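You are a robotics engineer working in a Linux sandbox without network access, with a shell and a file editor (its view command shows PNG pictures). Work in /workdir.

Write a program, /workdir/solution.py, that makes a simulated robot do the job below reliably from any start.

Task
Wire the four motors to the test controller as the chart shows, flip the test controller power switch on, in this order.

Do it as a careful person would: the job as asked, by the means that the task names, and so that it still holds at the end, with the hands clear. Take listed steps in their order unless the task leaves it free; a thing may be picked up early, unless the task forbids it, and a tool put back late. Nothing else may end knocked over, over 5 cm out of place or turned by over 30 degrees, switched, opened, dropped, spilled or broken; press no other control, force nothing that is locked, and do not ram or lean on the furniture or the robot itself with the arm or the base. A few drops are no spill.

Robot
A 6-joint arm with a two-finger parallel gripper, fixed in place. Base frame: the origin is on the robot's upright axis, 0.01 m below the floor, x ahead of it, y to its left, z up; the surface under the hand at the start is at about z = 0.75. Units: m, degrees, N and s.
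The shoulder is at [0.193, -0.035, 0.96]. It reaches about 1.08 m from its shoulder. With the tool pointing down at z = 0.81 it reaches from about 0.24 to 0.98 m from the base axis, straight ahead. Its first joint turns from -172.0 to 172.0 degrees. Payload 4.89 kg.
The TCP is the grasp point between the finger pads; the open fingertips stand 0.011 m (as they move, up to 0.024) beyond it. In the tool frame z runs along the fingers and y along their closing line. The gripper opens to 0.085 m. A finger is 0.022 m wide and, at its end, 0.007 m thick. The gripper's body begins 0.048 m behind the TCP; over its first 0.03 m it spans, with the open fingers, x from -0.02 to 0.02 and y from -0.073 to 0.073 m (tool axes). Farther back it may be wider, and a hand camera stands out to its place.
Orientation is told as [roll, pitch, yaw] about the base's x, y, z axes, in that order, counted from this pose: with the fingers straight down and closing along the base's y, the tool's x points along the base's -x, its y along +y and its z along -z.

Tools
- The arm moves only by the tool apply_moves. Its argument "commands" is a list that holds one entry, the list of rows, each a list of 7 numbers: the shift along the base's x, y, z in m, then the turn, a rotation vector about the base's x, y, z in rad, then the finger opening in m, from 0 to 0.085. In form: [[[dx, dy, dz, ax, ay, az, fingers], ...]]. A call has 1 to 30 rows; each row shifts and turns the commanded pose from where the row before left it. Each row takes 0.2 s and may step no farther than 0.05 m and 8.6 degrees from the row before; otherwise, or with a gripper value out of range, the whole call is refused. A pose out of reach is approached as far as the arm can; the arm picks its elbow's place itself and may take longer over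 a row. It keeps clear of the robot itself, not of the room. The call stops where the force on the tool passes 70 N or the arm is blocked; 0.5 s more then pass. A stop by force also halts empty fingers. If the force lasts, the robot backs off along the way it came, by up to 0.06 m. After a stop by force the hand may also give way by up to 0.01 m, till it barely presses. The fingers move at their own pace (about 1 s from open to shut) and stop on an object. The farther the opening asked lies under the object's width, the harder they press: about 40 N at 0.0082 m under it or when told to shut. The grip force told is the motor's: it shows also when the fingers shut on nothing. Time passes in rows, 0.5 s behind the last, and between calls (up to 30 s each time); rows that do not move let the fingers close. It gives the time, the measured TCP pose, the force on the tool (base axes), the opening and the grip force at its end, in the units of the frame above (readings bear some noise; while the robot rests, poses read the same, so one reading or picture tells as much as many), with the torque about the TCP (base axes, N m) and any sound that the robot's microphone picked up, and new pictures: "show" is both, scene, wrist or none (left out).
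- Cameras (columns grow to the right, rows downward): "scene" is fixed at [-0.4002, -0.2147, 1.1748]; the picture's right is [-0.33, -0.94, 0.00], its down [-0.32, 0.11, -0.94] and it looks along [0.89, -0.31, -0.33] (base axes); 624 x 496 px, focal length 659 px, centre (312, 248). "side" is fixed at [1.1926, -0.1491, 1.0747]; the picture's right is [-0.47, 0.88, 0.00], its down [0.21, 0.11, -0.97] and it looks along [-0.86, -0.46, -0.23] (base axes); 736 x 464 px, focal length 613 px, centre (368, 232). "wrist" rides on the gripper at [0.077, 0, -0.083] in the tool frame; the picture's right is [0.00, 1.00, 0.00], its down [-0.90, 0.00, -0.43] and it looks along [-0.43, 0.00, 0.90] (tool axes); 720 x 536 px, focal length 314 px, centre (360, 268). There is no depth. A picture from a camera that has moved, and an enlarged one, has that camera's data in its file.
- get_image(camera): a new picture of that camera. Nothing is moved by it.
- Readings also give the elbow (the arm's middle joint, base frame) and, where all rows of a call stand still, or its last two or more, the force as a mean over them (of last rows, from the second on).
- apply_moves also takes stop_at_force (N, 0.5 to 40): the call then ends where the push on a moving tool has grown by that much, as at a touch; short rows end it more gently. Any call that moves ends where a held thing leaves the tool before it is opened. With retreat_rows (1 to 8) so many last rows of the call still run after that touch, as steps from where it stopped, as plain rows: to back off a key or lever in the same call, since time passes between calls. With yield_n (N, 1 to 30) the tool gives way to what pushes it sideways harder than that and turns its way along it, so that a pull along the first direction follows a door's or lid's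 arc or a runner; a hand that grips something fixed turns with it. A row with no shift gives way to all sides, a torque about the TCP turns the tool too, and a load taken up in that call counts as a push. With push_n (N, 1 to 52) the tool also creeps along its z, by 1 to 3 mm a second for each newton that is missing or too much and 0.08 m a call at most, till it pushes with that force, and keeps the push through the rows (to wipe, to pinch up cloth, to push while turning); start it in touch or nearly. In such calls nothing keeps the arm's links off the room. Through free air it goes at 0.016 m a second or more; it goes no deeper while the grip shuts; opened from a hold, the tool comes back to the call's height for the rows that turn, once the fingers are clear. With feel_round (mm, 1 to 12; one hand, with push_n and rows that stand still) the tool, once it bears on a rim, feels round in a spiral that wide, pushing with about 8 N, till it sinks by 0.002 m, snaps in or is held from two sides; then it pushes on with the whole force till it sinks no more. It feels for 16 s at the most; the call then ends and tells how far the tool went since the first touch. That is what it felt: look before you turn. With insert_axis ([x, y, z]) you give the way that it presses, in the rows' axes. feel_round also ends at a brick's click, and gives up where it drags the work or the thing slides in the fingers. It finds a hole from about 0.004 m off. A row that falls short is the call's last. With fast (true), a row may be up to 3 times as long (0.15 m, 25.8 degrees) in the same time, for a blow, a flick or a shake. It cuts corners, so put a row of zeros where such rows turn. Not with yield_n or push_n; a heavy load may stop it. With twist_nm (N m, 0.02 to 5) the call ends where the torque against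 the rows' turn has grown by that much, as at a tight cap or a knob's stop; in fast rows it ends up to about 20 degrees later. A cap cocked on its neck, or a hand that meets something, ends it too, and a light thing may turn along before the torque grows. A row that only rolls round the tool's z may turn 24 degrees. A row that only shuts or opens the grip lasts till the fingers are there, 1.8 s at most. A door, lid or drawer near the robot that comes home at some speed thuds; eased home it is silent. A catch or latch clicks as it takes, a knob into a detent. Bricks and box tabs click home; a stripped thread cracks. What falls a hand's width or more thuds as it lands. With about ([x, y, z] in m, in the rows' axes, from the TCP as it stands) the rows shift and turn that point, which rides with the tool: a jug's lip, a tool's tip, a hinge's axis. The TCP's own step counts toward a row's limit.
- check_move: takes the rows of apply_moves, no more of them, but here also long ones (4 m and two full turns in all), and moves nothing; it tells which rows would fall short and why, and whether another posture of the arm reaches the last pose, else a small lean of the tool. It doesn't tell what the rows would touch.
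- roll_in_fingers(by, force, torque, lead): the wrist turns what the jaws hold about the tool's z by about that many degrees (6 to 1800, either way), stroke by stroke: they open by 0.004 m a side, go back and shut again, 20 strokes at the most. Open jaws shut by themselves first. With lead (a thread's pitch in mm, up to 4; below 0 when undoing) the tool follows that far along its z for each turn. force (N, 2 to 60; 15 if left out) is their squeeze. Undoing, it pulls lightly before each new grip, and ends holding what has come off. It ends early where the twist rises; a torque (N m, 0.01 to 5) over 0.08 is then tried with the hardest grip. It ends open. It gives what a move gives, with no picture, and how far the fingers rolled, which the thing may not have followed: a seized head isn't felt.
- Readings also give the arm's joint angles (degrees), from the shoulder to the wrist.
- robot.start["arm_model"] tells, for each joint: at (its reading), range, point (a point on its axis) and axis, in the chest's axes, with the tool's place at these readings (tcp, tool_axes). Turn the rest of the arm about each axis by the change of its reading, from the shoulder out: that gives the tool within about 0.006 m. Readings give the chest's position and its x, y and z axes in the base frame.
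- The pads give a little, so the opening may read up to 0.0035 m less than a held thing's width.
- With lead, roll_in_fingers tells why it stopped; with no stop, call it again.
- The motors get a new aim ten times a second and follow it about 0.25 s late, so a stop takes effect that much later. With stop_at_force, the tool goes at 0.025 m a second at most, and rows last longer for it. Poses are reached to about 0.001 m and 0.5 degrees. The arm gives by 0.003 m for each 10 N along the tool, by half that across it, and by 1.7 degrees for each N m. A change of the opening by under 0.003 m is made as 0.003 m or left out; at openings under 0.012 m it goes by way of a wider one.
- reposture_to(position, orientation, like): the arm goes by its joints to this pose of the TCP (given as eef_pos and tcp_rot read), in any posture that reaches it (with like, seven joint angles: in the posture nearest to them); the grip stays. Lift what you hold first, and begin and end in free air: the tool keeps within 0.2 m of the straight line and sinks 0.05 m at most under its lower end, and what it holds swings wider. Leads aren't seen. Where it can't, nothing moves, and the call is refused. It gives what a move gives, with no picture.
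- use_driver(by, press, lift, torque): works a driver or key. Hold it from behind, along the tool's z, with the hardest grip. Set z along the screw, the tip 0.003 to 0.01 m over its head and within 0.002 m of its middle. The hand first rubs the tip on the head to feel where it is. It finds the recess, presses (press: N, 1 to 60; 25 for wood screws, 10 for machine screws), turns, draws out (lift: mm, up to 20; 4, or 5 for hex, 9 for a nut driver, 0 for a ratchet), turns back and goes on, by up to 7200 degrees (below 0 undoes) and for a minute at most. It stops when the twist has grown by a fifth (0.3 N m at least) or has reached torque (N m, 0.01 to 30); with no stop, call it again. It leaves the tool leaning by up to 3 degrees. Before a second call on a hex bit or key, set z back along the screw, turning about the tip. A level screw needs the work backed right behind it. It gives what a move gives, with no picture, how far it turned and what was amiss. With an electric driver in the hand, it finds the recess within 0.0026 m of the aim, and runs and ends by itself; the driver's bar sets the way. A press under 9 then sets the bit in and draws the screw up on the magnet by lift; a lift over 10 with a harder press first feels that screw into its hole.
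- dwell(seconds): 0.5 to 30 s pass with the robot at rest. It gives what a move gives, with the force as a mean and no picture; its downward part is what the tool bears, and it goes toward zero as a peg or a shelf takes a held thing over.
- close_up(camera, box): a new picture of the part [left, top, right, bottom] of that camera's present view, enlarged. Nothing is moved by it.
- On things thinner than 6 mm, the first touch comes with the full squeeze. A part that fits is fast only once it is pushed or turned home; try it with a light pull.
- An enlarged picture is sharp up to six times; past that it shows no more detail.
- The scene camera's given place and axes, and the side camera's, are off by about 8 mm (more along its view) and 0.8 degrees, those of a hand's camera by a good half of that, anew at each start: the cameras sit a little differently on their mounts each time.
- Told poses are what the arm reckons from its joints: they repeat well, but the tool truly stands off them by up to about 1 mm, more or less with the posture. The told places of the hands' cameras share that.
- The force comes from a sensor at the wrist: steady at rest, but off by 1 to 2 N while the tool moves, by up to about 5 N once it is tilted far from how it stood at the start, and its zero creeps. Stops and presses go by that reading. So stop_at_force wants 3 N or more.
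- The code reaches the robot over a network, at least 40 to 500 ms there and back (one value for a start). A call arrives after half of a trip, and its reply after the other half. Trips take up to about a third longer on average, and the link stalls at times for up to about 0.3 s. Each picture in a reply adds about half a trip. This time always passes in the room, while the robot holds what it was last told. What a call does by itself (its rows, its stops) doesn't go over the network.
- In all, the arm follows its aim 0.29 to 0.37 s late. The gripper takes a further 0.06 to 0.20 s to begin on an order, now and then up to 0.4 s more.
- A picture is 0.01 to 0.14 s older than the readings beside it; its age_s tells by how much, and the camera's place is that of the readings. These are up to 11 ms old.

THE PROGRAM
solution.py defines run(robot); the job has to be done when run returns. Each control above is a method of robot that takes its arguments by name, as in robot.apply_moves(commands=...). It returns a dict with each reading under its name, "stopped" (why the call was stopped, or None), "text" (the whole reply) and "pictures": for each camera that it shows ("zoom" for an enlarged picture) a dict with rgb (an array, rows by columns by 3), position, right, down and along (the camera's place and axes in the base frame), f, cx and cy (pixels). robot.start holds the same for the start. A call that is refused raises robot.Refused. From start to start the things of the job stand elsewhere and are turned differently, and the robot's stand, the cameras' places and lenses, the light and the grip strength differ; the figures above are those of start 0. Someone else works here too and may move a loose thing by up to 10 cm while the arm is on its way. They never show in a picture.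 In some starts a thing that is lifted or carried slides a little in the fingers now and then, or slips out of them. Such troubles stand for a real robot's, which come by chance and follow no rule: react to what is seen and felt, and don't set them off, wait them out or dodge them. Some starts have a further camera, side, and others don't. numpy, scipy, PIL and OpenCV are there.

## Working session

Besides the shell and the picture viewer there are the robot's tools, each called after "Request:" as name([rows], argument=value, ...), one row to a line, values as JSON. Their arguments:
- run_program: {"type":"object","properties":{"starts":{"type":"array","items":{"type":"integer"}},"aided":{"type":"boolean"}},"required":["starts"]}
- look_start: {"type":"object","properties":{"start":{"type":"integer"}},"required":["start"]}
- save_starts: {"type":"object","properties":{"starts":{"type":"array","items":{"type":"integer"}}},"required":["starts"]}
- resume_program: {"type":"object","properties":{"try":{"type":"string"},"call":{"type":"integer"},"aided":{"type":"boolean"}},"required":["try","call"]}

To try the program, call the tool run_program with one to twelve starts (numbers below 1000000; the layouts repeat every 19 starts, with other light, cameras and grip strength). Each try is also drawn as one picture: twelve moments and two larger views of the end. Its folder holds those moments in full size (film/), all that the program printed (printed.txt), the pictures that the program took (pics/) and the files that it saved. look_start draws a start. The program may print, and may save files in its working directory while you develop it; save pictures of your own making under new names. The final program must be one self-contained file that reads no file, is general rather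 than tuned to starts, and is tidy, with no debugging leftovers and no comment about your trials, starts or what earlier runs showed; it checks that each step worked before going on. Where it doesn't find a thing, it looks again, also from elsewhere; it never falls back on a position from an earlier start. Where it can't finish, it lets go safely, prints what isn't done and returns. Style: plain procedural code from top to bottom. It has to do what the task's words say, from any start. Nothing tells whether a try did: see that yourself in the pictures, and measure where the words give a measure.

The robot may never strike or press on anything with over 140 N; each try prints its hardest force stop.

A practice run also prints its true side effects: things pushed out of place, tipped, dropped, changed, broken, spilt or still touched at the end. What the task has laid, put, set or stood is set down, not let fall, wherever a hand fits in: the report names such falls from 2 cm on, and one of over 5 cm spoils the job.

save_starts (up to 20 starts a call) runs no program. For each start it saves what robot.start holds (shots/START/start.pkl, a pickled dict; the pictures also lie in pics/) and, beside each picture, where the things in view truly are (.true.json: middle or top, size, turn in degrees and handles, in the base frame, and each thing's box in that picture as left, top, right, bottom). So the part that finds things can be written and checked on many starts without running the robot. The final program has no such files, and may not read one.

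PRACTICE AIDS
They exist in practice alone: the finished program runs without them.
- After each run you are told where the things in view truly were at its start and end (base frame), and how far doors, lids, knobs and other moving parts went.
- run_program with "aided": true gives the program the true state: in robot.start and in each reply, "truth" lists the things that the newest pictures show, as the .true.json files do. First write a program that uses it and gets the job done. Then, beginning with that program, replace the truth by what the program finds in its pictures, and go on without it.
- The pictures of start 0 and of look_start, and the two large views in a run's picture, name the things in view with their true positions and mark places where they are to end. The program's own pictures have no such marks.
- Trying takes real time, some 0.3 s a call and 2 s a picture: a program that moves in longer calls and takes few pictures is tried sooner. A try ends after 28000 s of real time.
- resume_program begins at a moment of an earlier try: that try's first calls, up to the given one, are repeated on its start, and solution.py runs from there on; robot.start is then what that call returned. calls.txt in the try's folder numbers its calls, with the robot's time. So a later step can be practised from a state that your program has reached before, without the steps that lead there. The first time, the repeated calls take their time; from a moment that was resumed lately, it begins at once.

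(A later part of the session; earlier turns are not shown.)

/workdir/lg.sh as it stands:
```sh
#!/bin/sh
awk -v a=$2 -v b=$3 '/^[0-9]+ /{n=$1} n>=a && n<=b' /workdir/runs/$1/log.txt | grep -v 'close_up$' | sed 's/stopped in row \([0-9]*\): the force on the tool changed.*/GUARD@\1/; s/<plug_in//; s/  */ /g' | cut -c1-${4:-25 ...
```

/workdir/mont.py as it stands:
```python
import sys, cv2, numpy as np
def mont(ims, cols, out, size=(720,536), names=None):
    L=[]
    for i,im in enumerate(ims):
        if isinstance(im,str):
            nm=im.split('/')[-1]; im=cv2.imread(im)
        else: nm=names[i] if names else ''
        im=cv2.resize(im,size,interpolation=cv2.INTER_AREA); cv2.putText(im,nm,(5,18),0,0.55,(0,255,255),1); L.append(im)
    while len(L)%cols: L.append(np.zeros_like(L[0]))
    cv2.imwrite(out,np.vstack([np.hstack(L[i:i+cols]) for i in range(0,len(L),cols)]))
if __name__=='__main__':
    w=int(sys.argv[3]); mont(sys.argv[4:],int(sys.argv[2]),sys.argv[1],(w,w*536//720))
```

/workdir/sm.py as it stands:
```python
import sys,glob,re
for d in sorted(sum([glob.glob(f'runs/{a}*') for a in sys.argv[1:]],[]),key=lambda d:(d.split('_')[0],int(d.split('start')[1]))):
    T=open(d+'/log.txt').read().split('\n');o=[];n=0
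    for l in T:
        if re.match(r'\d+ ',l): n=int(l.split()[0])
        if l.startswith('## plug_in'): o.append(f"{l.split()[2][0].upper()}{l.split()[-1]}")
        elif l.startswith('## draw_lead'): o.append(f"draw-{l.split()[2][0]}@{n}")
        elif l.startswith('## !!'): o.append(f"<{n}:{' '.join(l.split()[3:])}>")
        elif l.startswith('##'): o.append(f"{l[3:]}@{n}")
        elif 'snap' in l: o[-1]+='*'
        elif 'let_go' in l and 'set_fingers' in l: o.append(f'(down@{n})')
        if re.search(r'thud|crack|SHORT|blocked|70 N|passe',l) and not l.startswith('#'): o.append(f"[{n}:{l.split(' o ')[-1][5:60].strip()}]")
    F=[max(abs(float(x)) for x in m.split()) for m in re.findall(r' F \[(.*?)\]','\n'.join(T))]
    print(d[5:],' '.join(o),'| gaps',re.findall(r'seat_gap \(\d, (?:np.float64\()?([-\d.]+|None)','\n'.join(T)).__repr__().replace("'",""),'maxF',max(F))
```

Request:
run_program(starts=[11,15,17,19,20,21,22,24,35,37,104,1009], aided=true)

```text
start 11: the program ran to its end; ended at 1066 s after 721 calls; force stops 0; side effects: mt lead z a on the floor; mt lead z b on the floor; picture: runs/014_start11/film.png
truly, at the start (base frame, m): red lead middle [0.489, -0.668, 0.746]; red plug middle [0.713, -0.65, 0.75], turned -85.0 degrees; red plug middle [0.263, -0.681, 0.75], turned 92.0 degrees; green lead middle [0.463, -0.543, 0.747]; green plug middle [0.687, -0.549, 0.75], turned -86.0 degrees; green plug middle [0.239, -0.527, 0.75], turned 87.0 degrees; blue lead middle [0.235, -0.687, 0.746]; blue plug middle [0.459, -0.715, 0.75], turned -97.0 degrees; blue plug middle [0.012, -0.656, 0.75], turned 82.0 degrees; yellow lead middle [0.402, -0.575, 0.746]; yellow plug middle [0.61, -0.507, 0.75], turned -59.0 degrees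; yellow plug middle [0.181, -0.606, 0.75], turned 101.0 degrees; test controller power switch middle [0.339, -0.793, 0.825], turned to -22.0 degrees (shut -22.0, open 22.0)
truly, at the end (base frame, m): red lead middle [0.509, -0.617, 0.757]; red plug middle [0.577, -0.729, 0.777], turned -175.0 degrees; red plug middle [0.468, -0.738, 0.777], turned -175.0 degrees; green lead middle [0.526, -0.627, 0.761]; green plug middle [0.657, -0.722, 0.777], turned -175.0 degrees; green plug middle [0.415, -0.742, 0.777], turned -175.0 degrees; blue lead middle [-0.185, -0.631, 0.032]; blue plug middle [-0.278, -0.696, 0.012], turned -7.0 degrees; blue plug middle [-0.188, -0.768, 0.015], turned -131.0 degrees; yellow lead middle [0.235, -0.639, 0.759]; yellow plug middle [0.307, -0.751, 0.777], turned -175.0 degrees; yellow plug middle [0.198, -0.76, 0.777], turned -175.0 degrees; test controller power switch middle [0.339, -0.793, 0.825], turned to -22.0 degrees (shut -22.0, open 22.0)
truly, parts that move: test controller power switch turns from -22 (shut) to 22 (open) degrees: -22 at the start, -22 to -22 on the way, -22 at the end
blue lead: the lead could not be drawn all the way; looking again
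blue lead: the lead could not be drawn all the way; looking again
blue lead: the lead could not be drawn all the way; looking again
blue lead: the lead caught on something; looking again
blue lead: the lead could not be drawn all the way; looking again
blue lead: the lead could not be drawn all the way; looking again
blue lead: the lead could not be drawn all the way; looking again
red lead: the fingers did not close on the plug alone; looking again
blue lead: there is no room to take the plug; looking again
blue lead: the lead could not be drawn all the way; looking again
blue lead: the lead could not be drawn all the way; looking again
blue lead: the lead could not be drawn all the way; looking again
blue lead: the lead could not be drawn all the way; looking again
Not done: not every plug could be brought home. 6 of 8 plugs are in; the power is not switched on.

start 15: the program ran to its end; ended at 464 s after 259 calls; force stops 0; side effects: none; picture: runs/014_start15/film.png
truly, at the start (base frame, m): red lead middle [0.42, -0.619, 0.748]; red plug middle [0.645, -0.621, 0.752], turned -90.0 degrees; red plug middle [0.194, -0.616, 0.752], turned 89.0 degrees; green lead middle [0.206, -0.539, 0.748]; green plug middle [0.426, -0.487, 0.752], turned -77.0 degrees; green plug middle [-0.013, -0.59, 0.752], turned 103.0 degrees; blue lead middle [0.307, -0.669, 0.748]; blue plug middle [0.521, -0.683, 0.752], turned -74.0 degrees; blue plug middle [0.094, -0.664, 0.752], turned 112.0 degrees; yellow lead middle [0.367, -0.664, 0.749]; yellow plug middle [0.59, -0.635, 0.752], turned -81.0 degrees; yellow plug middle [0.145, -0.701, 0.752], turned 96.0 degrees; test controller power switch middle [0.271, -0.788, 0.827], turned to -22.0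 degrees (shut -22.0, open 22.0)
truly, at the end (base frame, m): red lead middle [0.451, -0.621, 0.759]; red plug middle [0.512, -0.737, 0.779], turned -178.0 degrees; red plug middle [0.403, -0.74, 0.779], turned -178.0 degrees; green lead middle [0.466, -0.632, 0.763]; green plug middle [0.592, -0.734, 0.779], turned -178.0 degrees; green plug middle [0.349, -0.741, 0.779], turned -178.0 degrees; blue lead middle [0.171, -0.641, 0.76]; blue plug middle [0.295, -0.743, 0.779], turned -178.0 degrees; blue plug middle [0.053, -0.75, 0.779], turned -178.0 degrees; yellow lead middle [0.183, -0.628, 0.761]; yellow plug middle [0.241, -0.744, 0.779], turned -178.0 degrees; yellow plug middle [0.133, -0.747, 0.779], turned -178.0 degrees; test controller power switch middle [0.256, -0.788, 0.827], turned to 22.0 degrees (shut -22.0, open 22.0)
truly, parts that move: test controller power switch turns from -22 (shut) to 22 (open) degrees: -22 at the start, -22 to 22 on the way, 22 at the end
All four motors are wired and the controller is on.

start 17: the program ran to its end; ended at 549 s after 309 calls; force stops 0; side effects: none; picture: runs/014_start17/film.png
truly, at the start (base frame, m): red lead middle [0.458, -0.683, 0.748]; red plug middle [0.683, -0.691, 0.752], turned -92.0 degrees; red plug middle [0.232, -0.674, 0.752], turned 88.0 degrees; green lead middle [0.3, -0.494, 0.748]; green plug middle [0.523, -0.492, 0.752], turned -100.0 degrees; green plug middle [0.075, -0.494, 0.752], turned 90.0 degrees; blue lead middle [0.329, -0.606, 0.748]; blue plug middle [0.554, -0.62, 0.752], turned -94.0 degrees; blue plug middle [0.104, -0.591, 0.752], turned 86.0 degrees; yellow lead middle [0.36, -0.499, 0.749]; yellow plug middle [0.583, -0.532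, 0.752], turned -98.0 degrees; yellow plug middle [0.139, -0.462, 0.752], turned 81.0 degrees; test controller power switch middle [0.274, -0.762, 0.827], turned to -22.0 degrees (shut -22.0, open 22.0)
truly, at the end (base frame, m): red lead middle [0.446, -0.595, 0.759]; red plug middle [0.515, -0.708, 0.779], turned -178.0 degrees; red plug middle [0.406, -0.712, 0.779], turned -178.0 degrees; green lead middle [0.469, -0.604, 0.764]; green plug middle [0.595, -0.705, 0.78], turned -178.0 degrees; green plug middle [0.353, -0.714, 0.779], turned -178.0 degrees; blue lead middle [0.171, -0.616, 0.76]; blue plug middle [0.299, -0.716, 0.779], turned -178.0 degrees; blue plug middle [0.056, -0.725, 0.779], turned -178.0 degrees; yellow lead middle [0.178, -0.603, 0.761]; yellow plug middle [0.245, -0.718, 0.779], turned -178.0 degrees; yellow plug middle [0.135, -0.722, 0.779], turned -178.0 degrees; test controller power switch middle [0.26, -0.762, 0.827], turned to 22.0 degrees (shut -22.0, open 22.0)
truly, parts that move: test controller power switch turns from -22 (shut) to 22 (open) degrees: -22 at the start, -22 to 22 on the way, 22 at the end
All four motors are wired and the controller is on.

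start 19: the program ran to its end; ended at 421 s after 293 calls; force stops 0; side effects: none; picture: runs/014_start19/film.png
truly, at the start (base frame, m): red lead middle [0.364, -0.605, 0.741]; red plug middle [0.586, -0.631, 0.745], turned -97.0 degrees; red plug middle [0.143, -0.566, 0.745], turned 86.0 degrees; green lead middle [0.499, -0.447, 0.742]; green plug middle [0.722, -0.421, 0.745], turned -84.0 degrees; green plug middle [0.277, -0.485, 0.745], turned 102.0 degrees; blue lead middle [0.479, -0.564, 0.742]; blue plug middle [0.701, -0.525, 0.745], turned -80.0 degrees; blue plug middle [0.265, -0.63, 0.746], turned 116.0 degrees; yellow lead middle [0.353, -0.458, 0.741]; yellow plug middle [0.573, -0.465, 0.745], turned -78.0 degrees; yellow plug middle [0.131, -0.442, 0.745], turned 92.0 degrees; test controller power switch middle [0.387, -0.722, 0.82], turned to -22.0 degrees (shut -22.0, open 22.0)
truly, at the end (base frame, m): red lead middle [0.599, -0.56, 0.752]; red plug middle [0.626, -0.659, 0.772], turned -177.0 degrees; red plug middle [0.517, -0.668, 0.772], turned -176.0 degrees; green lead middle [0.574, -0.558, 0.755]; green plug middle [0.706, -0.654, 0.772], turned -176.0 degrees; green plug middle [0.463, -0.672, 0.772], turned -176.0 degrees; blue lead middle [0.28, -0.581, 0.753]; blue plug middle [0.41, -0.676, 0.772], turned -176.0 degrees; blue plug middle [0.167, -0.694, 0.772], turned -176.0 degrees; yellow lead middle [0.284, -0.567, 0.754]; yellow plug middle [0.356, -0.68, 0.772], turned -176.0 degrees; yellow plug middle [0.247, -0.688, 0.772], turned -176.0 degrees; test controller power switch middle [0.373, -0.723, 0.82], turned to 22.0 degrees (shut -22.0, open 22.0)
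truly, parts that move: test controller power switch turns from -22 (shut) to 22 (open) degrees: -22 at the start, -22 to 22 on the way, 22 at the end
All four motors are wired and the controller is on.

start 20: the program ran to its end; ended at 504 s after 326 calls; force stops 0; side effects: none; picture: runs/014_start20/film.png
truly, at the start (base frame, m): red lead middle [0.4, -0.442, 0.737]; red plug middle [0.62, -0.391, 0.741], turned -75.0 degrees; red plug middle [0.179, -0.484, 0.741], turned 102.0 degrees; green lead middle [0.404, -0.337, 0.737]; green plug middle [0.621, -0.276, 0.741], turned -74.0 degrees; green plug middle [0.187, -0.397, 0.741], turned 106.0 degrees; blue lead middle [0.561, -0.487, 0.737]; blue plug middle [0.785, -0.465, 0.741], turned -86.0 degrees; blue plug middle [0.337, -0.484, 0.741], turned 88.0 degrees; yellow lead middle [0.61, -0.42, 0.738]; yellow plug middle [0.812, -0.318, 0.741], turned -65.0 degrees; yellow plug middle [0.416, -0.533, 0.741], turned 125.0 degrees; test controller power switch middle [0.464, -0.597, 0.816], turned to -22.0 degrees (shut -22.0, open 22.0)
truly, at the end (base frame, m): red lead middle [0.671, -0.429, 0.747]; red plug middle [0.7, -0.524, 0.768], turned -173.0 degrees; red plug middle [0.592, -0.537, 0.768], turned -173.0 degrees; green lead middle [0.645, -0.424, 0.75]; green plug middle [0.78, -0.514, 0.768], turned -173.0 degrees; green plug middle [0.538, -0.544, 0.768], turned -173.0 degrees; blue lead middle [0.35, -0.461, 0.751]; blue plug middle [0.485, -0.55, 0.768], turned -173.0 degrees; blue plug middle [0.243, -0.58, 0.768], turned -173.0 degrees; yellow lead middle [0.393, -0.449, 0.748]; yellow plug middle [0.431, -0.557, 0.768], turned -173.0 degrees;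 yellow plug middle [0.323, -0.57, 0.768], turned -173.0 degrees; test controller power switch middle [0.45, -0.599, 0.816], turned to 22.0 degrees (shut -22.0, open 22.0)
truly, parts that move: test controller power switch turns from -22 (shut) to 22 (open) degrees: -22 at the start, -22 to 22 on the way, 22 at the end
All four motors are wired and the controller is on.

start 21: the program ran to its end; ended at 511 s after 313 calls; force stops 0; side effects: none; picture: runs/014_start21/film.png
truly, at the start (base frame, m): red lead middle [0.445, -0.696, 0.748]; red plug middle [0.66, -0.761, 0.751], turned -107.0 degrees; red plug middle [0.248, -0.593, 0.752], turned 48.0 degrees; green lead middle [0.287, -0.554, 0.747]; green plug middle [0.51, -0.587, 0.751], turned -102.0 degrees; green plug middle [0.063, -0.53, 0.751], turned 84.0 degrees; blue lead middle [0.365, -0.661, 0.747]; blue plug middle [0.587, -0.695, 0.751], turned -99.0 degrees; blue plug middle [0.141, -0.649, 0.751], turned 85.0 degrees; yellow lead middle [0.38, -0.542, 0.747]; yellow plug middle [0.601, -0.587, 0.751], turned -101.0 degrees; yellow plug middle [0.159, -0.497, 0.751], turned 78.0 degrees; test controller power switch middle [0.269, -0.804, 0.826], turned to -22.0 degrees (shut -22.0, open 22.0)
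truly, at the end (base frame, m): red lead middle [0.459, -0.655, 0.758]; red plug middle [0.515, -0.776, 0.778], turned 176.0 degrees; red plug middle [0.406, -0.769, 0.778], turned 176.0 degrees; green lead middle [0.479, -0.668, 0.762]; green plug middle [0.595, -0.781, 0.778], turned 176.0 degrees; green plug middle [0.352, -0.765, 0.778], turned 176.0 degrees; blue lead middle [0.182, -0.649, 0.759]; blue plug middle [0.298, -0.762, 0.778], turned 176.0 degrees; blue plug middle [0.056, -0.745, 0.778], turned 176.0 degrees; yellow lead middle [0.19, -0.636, 0.76]; yellow plug middle [0.244, -0.758, 0.778], turned 176.0 degrees; yellow plug middle [0.135, -0.751, 0.778], turned 176.0 degrees; test controller power switch middle [0.255, -0.803, 0.826], turned to 22.0 degrees (shut -22.0, open 22.0)
truly, parts that move: test controller power switch turns from -22 (shut) to 22 (open) degrees: -22 at the start, -22 to 22 on the way, 22 at the end
All four motors are wired and the controller is on.

start 22: the program ran to its end; ended at 500 s after 309 calls; force stops 0; side effects: none; picture: runs/014_start22/film.png
truly, at the start (base frame, m): red lead middle [0.203, -0.695, 0.751]; red plug middle [0.428, -0.688, 0.755], turned -89.0 degrees; red plug middle [-0.022, -0.703, 0.755], turned 92.0 degrees; green lead middle [0.273, -0.465, 0.751]; green plug middle [0.499, -0.465, 0.755], turned -90.0 degrees; green plug middle [0.048, -0.466, 0.755], turned 90.0 degrees; blue lead middle [0.306, -0.663, 0.751]; blue plug middle [0.531, -0.681, 0.755], turned -96.0 degrees; blue plug middle [0.081, -0.645, 0.755], turned 85.0 degrees; yellow lead middle [0.38, -0.513, 0.751]; yellow plug middle [0.606, -0.505, 0.755], turned -88.0 degrees;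 yellow plug middle [0.155, -0.521, 0.755], turned 92.0 degrees; test controller power switch middle [0.244, -0.766, 0.83], turned to -22.0 degrees (shut -22.0, open 22.0)
truly, at the end (base frame, m): red lead middle [0.43, -0.609, 0.762]; red plug middle [0.488, -0.727, 0.782], turned 178.0 degrees; red plug middle [0.379, -0.725, 0.782], turned 179.0 degrees; green lead middle [0.447, -0.62, 0.766]; green plug middle [0.568, -0.729, 0.782], turned 179.0 degrees; green plug middle [0.325, -0.724, 0.782], turned 179.0 degrees; blue lead middle [0.15, -0.615, 0.763]; blue plug middle [0.271, -0.722, 0.782], turned 179.0 degrees; blue plug middle [0.028, -0.717, 0.782], turned 179.0 degrees; yellow lead middle [0.157, -0.602, 0.764]; yellow plug middle [0.217, -0.721, 0.782], turned 179.0 degrees; yellow plug middle [0.108, -0.719, 0.782], turned 179.0 degrees; test controller power switch middle [0.23, -0.766, 0.83], turned to 22.0 degrees (shut -22.0, open 22.0)
truly, parts that move: test controller power switch turns from -22 (shut) to 22 (open) degrees: -22 at the start, -22 to 22 on the way, 22 at the end
All four motors are wired and the controller is on.

start 24: the program ran to its end; ended at 575 s after 378 calls; force stops 0; side effects: none; picture: runs/014_start24/film.png
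truly, at the start (base frame, m): red lead middle [0.351, -0.522, 0.74]; red plug middle [0.577, -0.526, 0.745], turned -91.0 degrees; red plug middle [0.126, -0.517, 0.745], turned 89.0 degrees; green lead middle [0.257, -0.47, 0.74]; green plug middle [0.481, -0.492, 0.745], turned -96.0 degrees; green plug middle [0.033, -0.446, 0.745], turned 84.0 degrees; blue lead middle [0.134, -0.624, 0.74]; blue plug middle [0.358, -0.598, 0.745], turned -84.0 degrees; blue plug middle [-0.09, -0.649, 0.745], turned 96.0 degrees; yellow lead middle [0.226, -0.575, 0.74]; yellow plug middle [0.449, -0.542, 0.745], turned -82.0 degrees; yellow plug middle [0.003, -0.608, 0.745], turned 98.0 degrees; test controller power switch middle [0.226, -0.692, 0.82], turned to -22.0 degrees (shut -22.0, open 22.0); wiring chart middle [0.195, -0.856, 0.85], turned -180.0 degrees
truly, at the end (base frame, m): red lead middle [0.409, -0.534, 0.752]; red plug middle [0.47, -0.653, 0.772], turned 179.0 degrees; red plug middle [0.361, -0.65, 0.772], turned 179.0 degrees; green lead middle [0.43, -0.546, 0.756]; green plug middle [0.55, -0.654, 0.772], turned 179.0 degrees; green plug middle [0.307, -0.649, 0.772], turned 179.0 degrees; blue lead middle [0.124, -0.548, 0.754]; blue plug middle [0.253, -0.648, 0.772], turned 179.0 degrees; blue plug middle [0.01, -0.643, 0.772], turned 179.0 degrees; yellow lead middle [0.126, -0.531, 0.752]; yellow plug middle [0.199, -0.647, 0.772], turned 179.0 degrees; yellow plug middle [0.09, -0.644, 0.772], turned 179.0 degrees; test controller power switch middle [0.212, -0.692, 0.82], turned to 22.0 degrees (shut -22.0, open 22.0)
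truly, parts that move: test controller power switch turns from -22 (shut) to 22 (open) degrees: -22 at the start, -22 to 22 on the way, 22 at the end
All four motors are wired and the controller is on.

start 35: the program ran to its end; ended at 74 s after 181 calls; force stops 0; side effects: none; picture: runs/014_start35/film.png
truly, at the start (base frame, m): red lead middle [0.45, -0.594, 0.734]; red plug middle [0.673, -0.578, 0.738], turned -90.0 degrees; red plug middle [0.231, -0.642, 0.738], turned 102.0 degrees; green lead middle [0.242, -0.464, 0.733]; green plug middle [0.464, -0.502, 0.738], turned -100.0 degrees; green plug middle [0.02, -0.426, 0.738], turned 80.0 degrees; blue lead middle [0.323, -0.612, 0.733]; blue plug middle [0.544, -0.632, 0.738], turned -92.0 degrees; blue plug middle [0.103, -0.57, 0.738], turned 84.0 degrees; yellow lead middle [0.338, -0.442, 0.734]; yellow plug middle [0.563, -0.435, 0.738], turned -88.0 degrees; yellow plug middle [0.113, -0.46, 0.738], turned 101.0 degrees; test controller power switch middle [0.248, -0.693, 0.812], turned to -22.0 degrees (shut -22.0, open 22.0)
truly, at the end (base frame, m): red lead middle [0.45, -0.594, 0.734]; red plug middle [0.673, -0.578, 0.738], turned -90.0 degrees; red plug middle [0.231, -0.642, 0.738], turned 102.0 degrees; green lead middle [0.242, -0.464, 0.733]; green plug middle [0.464, -0.502, 0.738], turned -100.0 degrees; green plug middle [0.02, -0.426, 0.738], turned 80.0 degrees; blue lead middle [0.323, -0.612, 0.733]; blue plug middle [0.544, -0.632, 0.738], turned -92.0 degrees; blue plug middle [0.103, -0.57, 0.738], turned 84.0 degrees; yellow lead middle [0.338, -0.442, 0.734]; yellow plug middle [0.563, -0.435, 0.738], turned -88.0 degrees; yellow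 plug middle [0.113, -0.46, 0.738], turned 101.0 degrees; test controller power switch middle [0.248, -0.693, 0.812], turned to -22.0 degrees (shut -22.0, open 22.0)
truly, parts that move: test controller power switch turns from -22 (shut) to 22 (open) degrees: -22 at the start, -22 to -22 on the way, -22 at the end
Not done: the controller and the motors were not found. 0 of 8 plugs are in; the power is not switched on.

start 37: the program ran to its end; ended at 497 s after 312 calls; force stops 0; side effects: none; picture: runs/014_start37/film.png
truly, at the start (base frame, m): red lead middle [0.396, -0.637, 0.742]; red plug middle [0.62, -0.619, 0.746], turned -87.0 degrees; red plug middle [0.175, -0.678, 0.746], turned 105.0 degrees; green lead middle [0.154, -0.541, 0.742]; green plug middle [0.375, -0.567, 0.746], turned -111.0 degrees; green plug middle [-0.069, -0.567, 0.746], turned 100.0 degrees; blue lead middle [0.328, -0.598, 0.743]; blue plug middle [0.544, -0.65, 0.747], turned -115.0 degrees; blue plug middle [0.114, -0.628, 0.746], turned 119.0 degrees; yellow lead middle [0.354, -0.488, 0.742]; yellow plug middle [0.579, -0.478, 0.746], turned -87.0 degrees; yellow plug middle [0.129, -0.499, 0.746], turned 93.0 degrees; test controller power switch middle [0.193, -0.726, 0.821], turned to -22.0 degrees (shut -22.0, open 22.0)
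truly, at the end (base frame, m): red lead middle [0.385, -0.576, 0.753]; red plug middle [0.439, -0.695, 0.773], turned 176.0 degrees; red plug middle [0.33, -0.689, 0.773], turned 177.0 degrees; green lead middle [0.4, -0.587, 0.758]; green plug middle [0.518, -0.699, 0.774], turned 177.0 degrees; green plug middle [0.276, -0.686, 0.773], turned 177.0 degrees; blue lead middle [0.111, -0.572, 0.755]; blue plug middle [0.222, -0.683, 0.773], turned 177.0 degrees; blue plug middle [-0.021, -0.67, 0.773], turned 175.0 degrees; yellow lead middle [0.112, -0.559, 0.755]; yellow plug middle [0.168, -0.68, 0.773], turned 177.0 degrees; yellow plug middle [0.059, -0.674, 0.773], turned 177.0 degrees; test controller power switch middle [0.179, -0.725, 0.821], turned to 22.0 degrees (shut -22.0, open 22.0)
truly, parts that move: test controller power switch turns from -22 (shut) to 22 (open) degrees: -22 at the start, -22 to 22 on the way, 22 at the end
All four motors are wired and the controller is on.

start 104: the program ran to its end; ended at 419 s after 259 calls; force stops 0; side effects: none; picture: runs/014_start104/film.png
truly, at the start (base frame, m): red lead middle [0.623, -0.53, 0.733]; red plug middle [0.847, -0.542, 0.737], turned -95.0 degrees; red plug middle [0.4, -0.551, 0.737], turned 102.0 degrees; green lead middle [0.348, -0.387, 0.733]; green plug middle [0.571, -0.357, 0.737], turned -82.0 degrees; green plug middle [0.124, -0.417, 0.737], turned 98.0 degrees; blue lead middle [0.406, -0.5, 0.733]; blue plug middle [0.631, -0.505, 0.737], turned -93.0 degrees; blue plug middle [0.181, -0.485, 0.737], turned 88.0 degrees; yellow lead middle [0.61, -0.421, 0.733]; yellow plug middle [0.835, -0.427, 0.737], turned -91.0 degrees; yellow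 plug middle [0.384, -0.415, 0.737], turned 88.0 degrees; test controller power switch middle [0.433, -0.651, 0.812], turned to -22.0 degrees (shut -22.0, open 22.0); wiring chart middle [0.391, -0.871, 0.843], turned -179.0 degrees
truly, at the end (base frame, m): red lead middle [0.608, -0.559, 0.744]; red plug middle [0.675, -0.597, 0.764], turned -178.0 degrees; red plug middle [0.566, -0.601, 0.765], turned -178.0 degrees; green lead middle [0.627, -0.494, 0.746]; green plug middle [0.754, -0.594, 0.764], turned -178.0 degrees; green plug middle [0.512, -0.603, 0.765], turned -178.0 degrees; blue lead middle [0.33, -0.505, 0.746]; blue plug middle [0.458, -0.605, 0.764], turned -177.0 degrees; blue plug middle [0.215, -0.614, 0.764], turned -178.0 degrees; yellow lead middle [0.337, -0.492, 0.746]; yellow plug middle [0.404, -0.607, 0.764], turned -178.0 degrees; yellow plug middle [0.295, -0.611, 0.764], turned -178.0 degrees; test controller power switch middle [0.419, -0.651, 0.812], turned to 22.0 degrees (shut -22.0, open 22.0)
truly, parts that move: test controller power switch turns from -22 (shut) to 22 (open) degrees: -22 at the start, -22 to 22 on the way, 22 at the end
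All four motors are wired and the controller is on.

start 1009: the program ran to its end; ended at 498 s after 293 calls; force stops 0; side effects: none; picture: runs/014_start1009/film.png
truly, at the start (base frame, m): red lead middle [0.445, -0.696, 0.75]; red plug middle [0.66, -0.761, 0.753], turned -107.0 degrees; red plug middle [0.248, -0.593, 0.753], turned 48.0 degrees; green lead middle [0.287, -0.554, 0.749]; green plug middle [0.51, -0.587, 0.753], turned -102.0 degrees; green plug middle [0.063, -0.53, 0.753], turned 84.0 degrees; blue lead middle [0.365, -0.661, 0.749]; blue plug middle [0.587, -0.695, 0.753], turned -99.0 degrees; blue plug middle [0.141, -0.649, 0.753], turned 85.0 degrees; yellow lead middle [0.38, -0.542, 0.749]; yellow plug middle [0.601, -0.587, 0.753], turned -101.0 degrees; yellow plug middle [0.159, -0.497, 0.753], turned 78.0 degrees; test controller power switch middle [0.269, -0.804, 0.828], turned to -22.0 degrees (shut -22.0, open 22.0)
truly, at the end (base frame, m): red lead middle [0.46, -0.655, 0.76]; red plug middle [0.515, -0.776, 0.78], turned 176.0 degrees; red plug middle [0.406, -0.769, 0.78], turned 176.0 degrees; green lead middle [0.479, -0.667, 0.764]; green plug middle [0.595, -0.781, 0.78], turned 176.0 degrees; green plug middle [0.352, -0.765, 0.78], turned 176.0 degrees; blue lead middle [0.182, -0.648, 0.76]; blue plug middle [0.298, -0.762, 0.78], turned 177.0 degrees; blue plug middle [0.056, -0.745, 0.78], turned 176.0 degrees; yellow lead middle [0.19, -0.636, 0.762]; yellow plug middle [0.244, -0.758, 0.78], turned 176.0 degrees; yellow plug middle [0.136, -0.751, 0.78], turned 176.0 degrees; test controller power switch middle [0.255, -0.803, 0.828], turned to 22.0 degrees (shut -22.0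, open 22.0)
truly, parts that move: test controller power switch turns from -22 (shut) to 22 (open) degrees: -22 at the start, -22 to 22 on the way, 22 at the end
All four motors are wired and the controller is on.
```

```bash
cd /workdir && python3 sm.py 014; grep -v "check: short" runs/014_start35/log.txt | cut -c1-200 | head -80; grep -c "check: short" runs/014_start35/log.txt; ls runs/014_start35/pics | head -40
```

```text
014_start11 draw-b@37 draw-b@66 <78:the lead could not be drawn all the way> (down@80) draw-b@93 <105:the lead could not be drawn all the way> (down@107) draw-b@120 <132:the lead could not be drawn all the way> (down@134) B3 <157:the lead caught on something> (down@159) draw-b@172 <184:the lead could not be drawn all the way> (down@186) draw-b@199 <211:the lead could not be drawn all the way> (down@213) draw-b@226 <238:the lead could not be drawn all the way> (down@240) R6* R5 <291:the fingers did not close on the plug alone> (down@292) draw-r@305 R5* G7* G4* Y1* Y2* B0 <489:there is no room to take the plug> draw-b@502 <514:the lead could not be drawn all the way> (down@516) draw-b@529 <541:the lead could not be drawn all the way> (down@543) draw-b@556 <568:the lead could not be drawn all the way> (down@570) draw-b@583 <595:the lead could not be drawn all the way> (down@597) draw-b@610 [623:thud, thud] | gaps [] maxF 22.6
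014_start15 Y1* Y2* B0* B3* R6* R5* G7* G4* | gaps [-0.0, 0.0, -0.2, -0.2, -0.4, -0.3, -0.4, -0.6] maxF 22.7
014_start17 R6* R5 (down@71) R5* B0* draw-b@122 draw-b@139 B3* Y1* Y2* G7* G4* | gaps [-0.2, -0.3, -0.3, -0.5, -0.5, -0.6, -0.2, -0.4] maxF 22.0
014_start19 B0* B3* R6* draw-r@106 R5* G7* G4* Y1* draw-y@215 Y2* | gaps [-0.6, -0.5, -0.6, -0.6, -0.5, -0.5, -0.0, -0.2] maxF 18.8
014_start20 Y1 (down@48) Y1* Y2* draw-b@99 draw-b@116 B0* B3* R6* draw-r@202 R5* G7* G4* | gaps [-0.3, -0.0, 0.0, -0.6, -0.6, -0.5, -0.4, -0.6] maxF 23.5
014_start21 draw-r@37 R6* R5* B0* draw-b@123 B3* G7* G4* Y1* Y2* | gaps [-0.6, -0.4, -0.3, -0.5, -0.5, -0.1, -0.1, -0.0] maxF 20.7
014_start22 R6 (down@48) draw-r@53 R6* R5* B0* draw-b@139 B3* Y1* Y2* G7* G4* | gaps [-0.1, 0.2, -0.1, -0.2, -0.5, -0.1, -0.2, -0.2] maxF 20.5
014_start24 B0 (down@51) B0* B3* draw-y@117 Y1* R6* draw-y@180 draw-y@197 draw-y@214 R5* draw-y@254 Y2* G7* G4* | gaps [0.0, -0.1, -0.5, -0.7, -1.0, -0.8, -0.7, -1.0] maxF 19.5
014_start35 [166:SHORT] | gaps [] maxF 0.2
014_start37 B0* B3* draw-r@85 R6* R5* draw-g@148 draw-g@165 G7* G4* Y1* Y2* | gaps [-0.3, -0.0, -0.2, -0.5, -0.8, -0.4, -0.2, -0.6] maxF 33.8
014_start104 R6* R5* B0* B3* Y1* Y2* G7* G4* | gaps [-0.6, -0.4, -0.4, -0.3, -0.8, -0.5, -0.2, -0.4] maxF 18.4
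014_start1009 draw-r@37 R6* R5* B0* draw-b@123 B3* G7* G4* Y1* Y2* | gaps [0.3, 0.3, -0.1, -0.5, -0.2, -0.2, -0.1, -0.4] maxF 22.8
166 t67.9 travel<find_equipment 30 [-218.5 -742.6 1077.4 | 0.5 0.0 0.0] F [0.2 0.2 0. ] o 85.3   SHORT
179
000_scene.json
000_scene.png
000_side.json
000_side.png
000_wrist.json
000_wrist.png
```

View /workdir/runs/014_start11/film.png

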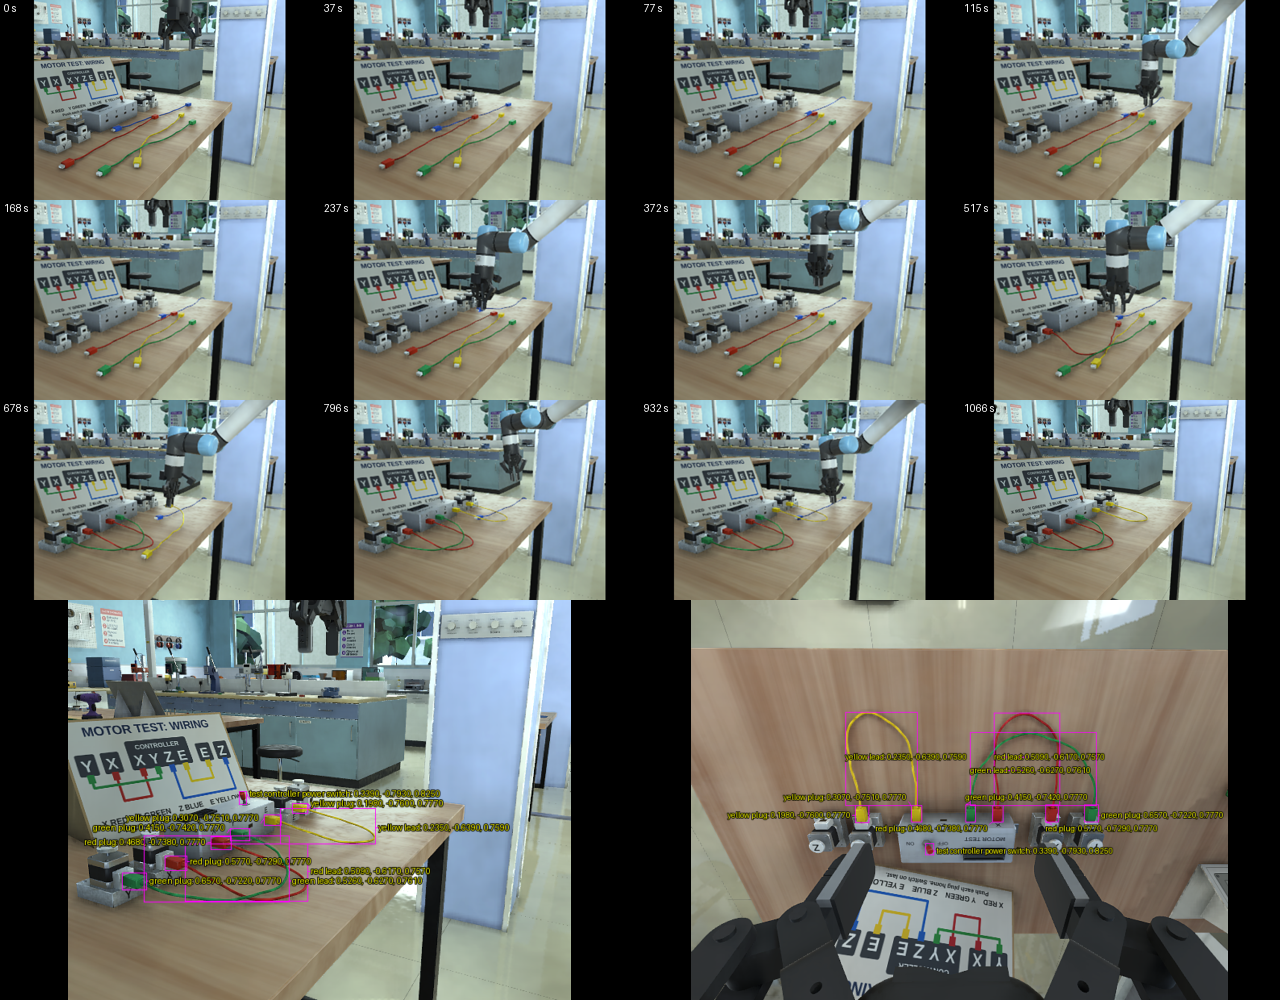

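```bash
cd /workdir && ./lg.sh 014_start11 25 135 | cut -c1-260; python3 rl.py 014_start11 25 95
```

```text
25 measure_wood get_image
27 t30.6 travel<read_chart 5 [50.1 39.9 310.2 | -90.1 -24.8 0.0] F [2.2 0.8 0.6] o 85.0 
 == chart_colours ['blue', 'yellow', 'yellow', 'blue', 'green', 'red', 'red', 'green']
31 t33.4 travel<read_chart 4 [-50.4 40.3 309.6 | -90.1 -24.8 0.0] F [ 2.2 0.6 -0.1] o 85.0 
 == chart_colours ['blue', 'yellow', 'yellow', 'blue', 'green', 'red', 'red', 'green']
35 t36.5 travel<survey 5 [0.0 160.2 335.6 | -89.9 -0.1 0.1] F [-0.6 0.3 -0.2] o 85.0 
 == find_leads red [] [-114, 82, 177] [327, 76, 1]; green [] [-126, 237, 172] [310, 179, 1]; blue [] [-362, 127, 167] [68, 32, -11]; yellow [] [237, 225, 27]u6gu7g [-190, 165, 183]u33gu34g
## draw_lead blue plug [68.5 32.4 7.0 | -11.2 0.0 0.0] grasp [-60.1 54.3 1.0 | -13.2 0.0 0.0] goal [-291.1 150.0 5.0 | -13.2 0.0 0.0]
39 t41.6 travel<draw_lead 10 [-60.4 53.8 114.3 | -13.1 0.0 0.3] F [-0.1 0.7 -0.4] o 14.4 
40 t43.5 travel<draw_lead 5 [-60.1 53.9 49.9 | -13.2 0.0 0.2] F [0.3 0.9 0.1] o 14.4 
42 t45.2 draw_lead 2 [-59.7 55.1 25.3 | -13.2 0.0 0.2] F [ 0.3 -0. -0.2] o 14.4 
43 t46.8 draw_lead 1 [-59.7 55.2 5.7 | -13.2 0.1 -0.3] F [ 0.4 -0.2 -0.1] o 14.4 
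44 t49.3 draw_lead 8 [-59.6 55.2 -0.2 | -13.2 0.1 -0.3] F [-0.4 0.2 2.4] o 14.8 
45 t50.4 draw_lead 1 [-59.6 55.1 0.3 | -13.2 0.1 -0.3] F [-0. -0.1 0.1] o 14.4 
46 t52.1 set_fingers<draw_lead 2 [-59.6 55.1 0.2 | -13.2 0.1 -0.3] F [0.1 0.1 0.1] o 3.1 
48 t65.0 draw_lead 16 [-290.8 150.2 4.9 | -13.2 0.1 -0.3] F [1. 0.7 0.8] o 3.1 
49 t66.7 set_fingers<draw_lead 2 [-290.8 150.2 5.0 | -13.2 0.1 -0.3] F [0.9 0.6 0.6] o 15.2 
50 t72.0 rise<travel<survey 5 [-291.0 150.6 115.5 | -13.2 0.1 -0.3] F [-0.6 0. -0.3] o 15.2 
52 t75.4 travel<survey 11 [0.7 160.3 334.3 | -90.0 0.0 0.1] F [-0.4 0.1 0. ] o 85.0 
 == find_leads red [] [245, 79, -5]u38b [-192, 132, 179]; green [] [-126, 237, 172] [310, 179, 0]; blue [] [-169, 113, -10] ?C; yellow [] [237, 225, 28]u6gu7g [-190, 165, 184]u33gu34g
56 t79.2 travel<survey 5 [139.9 120.0 335.5 | -89.9 0.0 0.1] F [-0.4 0.9 0. ] o 85.0 
 == find_leads red [] [246, 79, -5]u38bu39bu40b [-192, 130, 167]u0bu1bu2b; green [] [-126, 237, 173] [311, 179, 0]; blue [] [-173, 114, -12] ?C; yellow [] [237, 225, 28]u6gu7g [-190, 165, 183]u34g
60 t83.8 travel<survey 8 [-140.5 119.7 335.3 | -89.9 0.0 0.2] F [ 0. 0.1 -0.3] o 85.0 
 == find_leads red [] [246, 78, -6]u38bu39bu40b [-191, 132, 179]Cu2b; green [] [-126, 237, 173] [310, 178, 0]; blue [] [-166, 114, -13] ?C; yellow [] [237, 225, 27]u6gu7g [-190, 166, 185]u34g
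64 t88.0 travel<survey 6 [0.2 219.7 335.0 | -89.9 -0.2 -0.1] F [-0.2 -0.3 0.4] o 85.0 
 == find_leads red [] [246, 79, -4]u38bu39b [-192, 131, 177]u2b; green [] [311, 178, 0] [-126, 237, 172]; blue [] [-169, 112, -8] ?C; yellow [] [237, 225, 27]u6gu7g [-190, 165, 182]u33gu34g
## draw_lead blue plug None grasp [-347.6 137.8 1.0 | -1.8 0.0 0.0] goal [-97.6 137.8 5.0 | -1.8 0.0 0.0]
68 t93.2 travel<draw_lead 12 [-348.0 138.0 114.9 | -1.7 -0.1 0.1] F [0.4 0.4 0.3] o 15.2 
69 t95.1 travel<draw_lead 5 [-347.9 137.7 50.2 | -1.8 0.1 0.0] F [-0.1 0.1 0.4] o 15.2 
71 t96.9 draw_lead 2 [-347.7 140.0 24.7 | -1.8 0.0 0.0] F [0.1 0.4 0.8] o 15.2 
72 t98.5 draw_lead 1 [-347.2 140.1 5.8 | -1.8 0.1 0.0] F [-0.2 -0.5 0.4] o 15.2 
73 t101.1 draw_lead 8 [-347.0 140.3 -0.4 | -1.8 0.0 0.0] F [-0.4 0. 1.2] o 15.2 GUARD@8
74 t102.2 draw_lead 1 [-347.9 139.9 -0.2 | -1.8 0.0 0.0] F [ 0.2 -0.4 0.2] o 15.2 
75 t104.1 set_fingers<draw_lead 2 [-348.0 139.9 -0.2 | -1.8 0.1 0.0] F [-0.1 -0.4 0.1] o 2.3 
77 t108.7 draw_lead 16 [-297.1 139.8 23.7 | -1.8 0.2 0.0] F [-2.2 0.1 -0.4] o 2.3 GUARD@6
78 t111.1 give_slack<draw_lead 2 [-330.6 140.3 23.8 | -1.8 0.0 0.0] F [ 0.1 -0.5 -0.1] o 2.3 
## !! draw_lead the lead could not be drawn all the way
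79 t113.4 let_go 7 [-330.7 139.8 5.6 | -1.8 0.1 0.0] F [-0.1 0.2 0.2] o 2.3 
80 t114.9 set_fingers<let_go 2 [-330.7 139.8 5.8 | -1.8 0.1 0.0] F [0. 0.4 0.4] o 15.6 
81 t120.2 rise<travel<survey 5 [-330.5 140.4 115.7 | -1.8 0.1 0.0] F [ 0.1 0.7 -0.2] o 15.6 
83 t124.0 travel<survey 13 [0.4 160.3 335.0 | -89.9 0.1 -0.2] F [0.2 0.4 0.3] o 85.0 
 == find_leads red [] [245, 79, -5] [-193, 130, 166]; green [] [310, 179, 0] [-126, 237, 172]; blue [] [-152, 108, -11]u2ru3ru4r ?Cu36ru37ru38r; yellow [] [237, 225, 27]u6gu7g [-190, 165, 184]u33gu34g
87 t127.8 travel<survey 5 [140.2 120.0 334.3 | -89.8 -0.1 0.2] F [ 0.2 0.3 -0.3] o 85.0 
 == find_leads red [] [-193, 130, 168] [245, 79, -5]; green [] [-126, 237, 172] [311, 179, -1]; blue [] [-153, 108, -10]u2ru3ru4r ?Cu36ru37ru38r; yellow [] [237, 225, 28]u6gu7g [-190, 165, 183]u33gu34g
91 t132.5 travel<survey 9 [-139.7 119.9 335.2 | -89.8 -0.1 0.2] F [ 0.4 0.6 -0.7] o 85.0 
 == find_leads red [] [-193, 130, 167] [245, 79, -6]; green [] [-126, 237, 172] [310, 179, 0]; blue [] [-150, 107, -10] [-553, 155, 185]; yellow [] [237, 225, 27]u6gu7g [-190, 165, 182]u33gu34g
## draw_lead blue plug [-552.7 155.3 7.0 | 184.8 0.0 0.0] grasp [-374.4 143.5 1.0 | -9.2 0.0 0.0] goal [-124.4 143.5 5.0 | -9.2 0.0 0.0]
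95 t138.0 travel<draw_lead 11 [-374.9 143.4 115.4 | -9.0 -0.3 0.1] F [0.4 0.5 0.1] o 14.8 
96 t139.9 travel<draw_lead 5 [-374.3 143.7 50.2 | -9.1 -0.2 0.1] F [-0. -0.5 0. ] o 14.8 
98 t141.7 draw_lead 2 [-373.8 145.4 25.0 | -9.1 0.2 -0.2] F [ 0.9 -0.9 0.1] o 14.8 
99 t143.3 draw_lead 1 [-373.6 145.3 6.0 | -9.1 0.2 -0.2] F [ 1.2 0. -0.3] o 14.8 
100 t146.1 draw_lead 9 [-373.5 145.4 -0.1 | -9.1 -0.2 0.0] F [0.1 0.5 0.4] o 14.8 GUARD@9
101 t147.1 draw_lead 1 [-374.8 144.7 -0.2 | -9.6 0.2 -0.3] F [0.4 0.5 0.1] o 14.8 
102 t149.0 set_fingers<draw_lead 2 [-375.1 145.7 -0.2 | -9.6 0.2 -0.3] F [0.7 0.2 0.3] o 2.3 
104 t153.0 draw_lead 16 [-340.5 145.4 23.4 | -9.6 0.4 -0.3] F [-3. 0.8 -0.5] o 2.3 GUARD@5
105 t154.8 give_slack<draw_lead 2 [-363.1 145.3 23.7 | -9.2 0.1 -0.3] F [ 0.8 0. -0.4] o 2.3 
## !! draw_lead the lead could not be drawn all the way
106 t157.1 let_go 7 [-363.0 145.1 5.6 | -9.2 0.1 -0.3] F [-0.2 -0.6 0.3] o 2.3 
107 t158.8 set_fingers<let_go 2 [-363.1 145.1 5.7 | -9.2 0.2 -0.3] F [ 0.1 -0.6 0.3] o 14.4 
108 t164.1 rise<travel<survey 5 [-363.0 145.3 115.4 | -9.2 0.2 -0.3] F [-0.2 0.6 0. ] o 14.4 
110 t167.7 travel<survey 12 [0.7 159.7 334.9 | -89.8 0.2 0.2] F [-0.2 -0.4 -0.1] o 85.0 
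 == find_leads red [] [-193, 130, 167] [245, 79, -4]; green [] [-126, 237, 172] [311, 179, 1]; blue [] [-140, 104, -15] ?C; yellow [] [237, 225, 27]u6gu7g [-190, 165, 183]u33gu34g
114 t171.4 travel<survey 5 [140.1 120.2 335.1 | -89.8 -0.2 0.1] F [0.4 0.5 0.2] o 85.0 
 == find_leads red [] [-193, 130, 167] [245, 79, -5]; green [] [-127, 237, 173] [310, 179, 0]; blue [] [-141, 104, -15]u3ru4ru5r ?Cu35ru36ru37r; yellow [] [-190, 165, 183]u33gu34g [237, 225, 27]u6gu7g
118 t176.0 travel<survey 9 [-140.9 119.7 335.5 | -89.8 -0.3 0.3] F [0.3 0.6 0.3] o 85.0 
 == find_leads red [] [-193, 130, 167] [245, 79, -6]; green [] [-126, 237, 173] [310, 179, 0]; blue [] [-139, 103, -16] [-554, 153, 185]; yellow [] [237, 225, 26]u6gu7g [-190, 164, 187]u33gu34g
## draw_lead blue plug [-553.6 152.8 7.0 | 185.1 0.0 0.0] grasp [-326.0 135.7 1.0 | -6.9 0.0 0.0] goal [-76.0 135.7 5.0 | -6.9 0.0 0.0]
122 t181.5 travel<draw_lead 11 [-325.5 135.5 114.8 | -7.0 0.0 0.1] F [ 0.8 -0.2 0.1] o 15.2 
123 t183.3 travel<draw_lead 5 [-325.6 135.4 49.7 | -7.0 0.0 0.1] F [ 0.2 -0.1 0.1] o 15.2 
125 t185.1 draw_lead 2 [-326.3 136.0 24.8 | -7.0 0.0 0.2] F [ 0.5 -0.2 0.3] o 15.2 
126 t186.8 draw_lead 1 [-326.2 136.0 6.3 | -7.0 0.0 0.1] F [0.1 0.1 0.3] o 15.2 
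127 t189.8 draw_lead 9 [-326.1 135.9 -0.3 | -7.0 0.0 0.1] F [0. 0.1 0.8] o 15.2 GUARD@9
128 t190.9 draw_lead 1 [-326.1 135.9 -0.3 | -7.0 0.0 0.1] F [ 0.1 -0. 0.7] o 15.2 
129 t192.6 set_fingers<draw_lead 2 [-326.0 135.8 -0.3 | -7.0 -0.3 -0.3] F [0.2 0.3 0.3] o 3.1 
131 t196.2 draw_lead 16 [-301.1 135.4 24.1 | -7.0 0.3 -0.3] F [-3.5 0.2 0. ] o 3.1 GUARD@4
132 t197.8 give_slack<draw_lead 1 [-317.0 136.2 23.9 | -6.6 0.0 -0.3] F [-0. 0.7 0.8] o 3.1 
## !! draw_lead the lead could not be drawn all the way
133 t200.1 let_go 7 [-317.5 135.9 4.7 | -6.6 0.0 -0.3] F [-0.4 0.2 0. ] o 3.1 
134 t201.6 set_fingers<let_go 2 [-317.5 135.9 4.8 | -6.6 0.0 -0.3] F [-0.1 0.2 0.1] o 15.2 
135 t206.8 rise<travel<survey 5 [-317.4 136.4 114.9 | -6.6 0.0 -0.3] F [ 0.1 0.2 -0.2] o 15.2 
```

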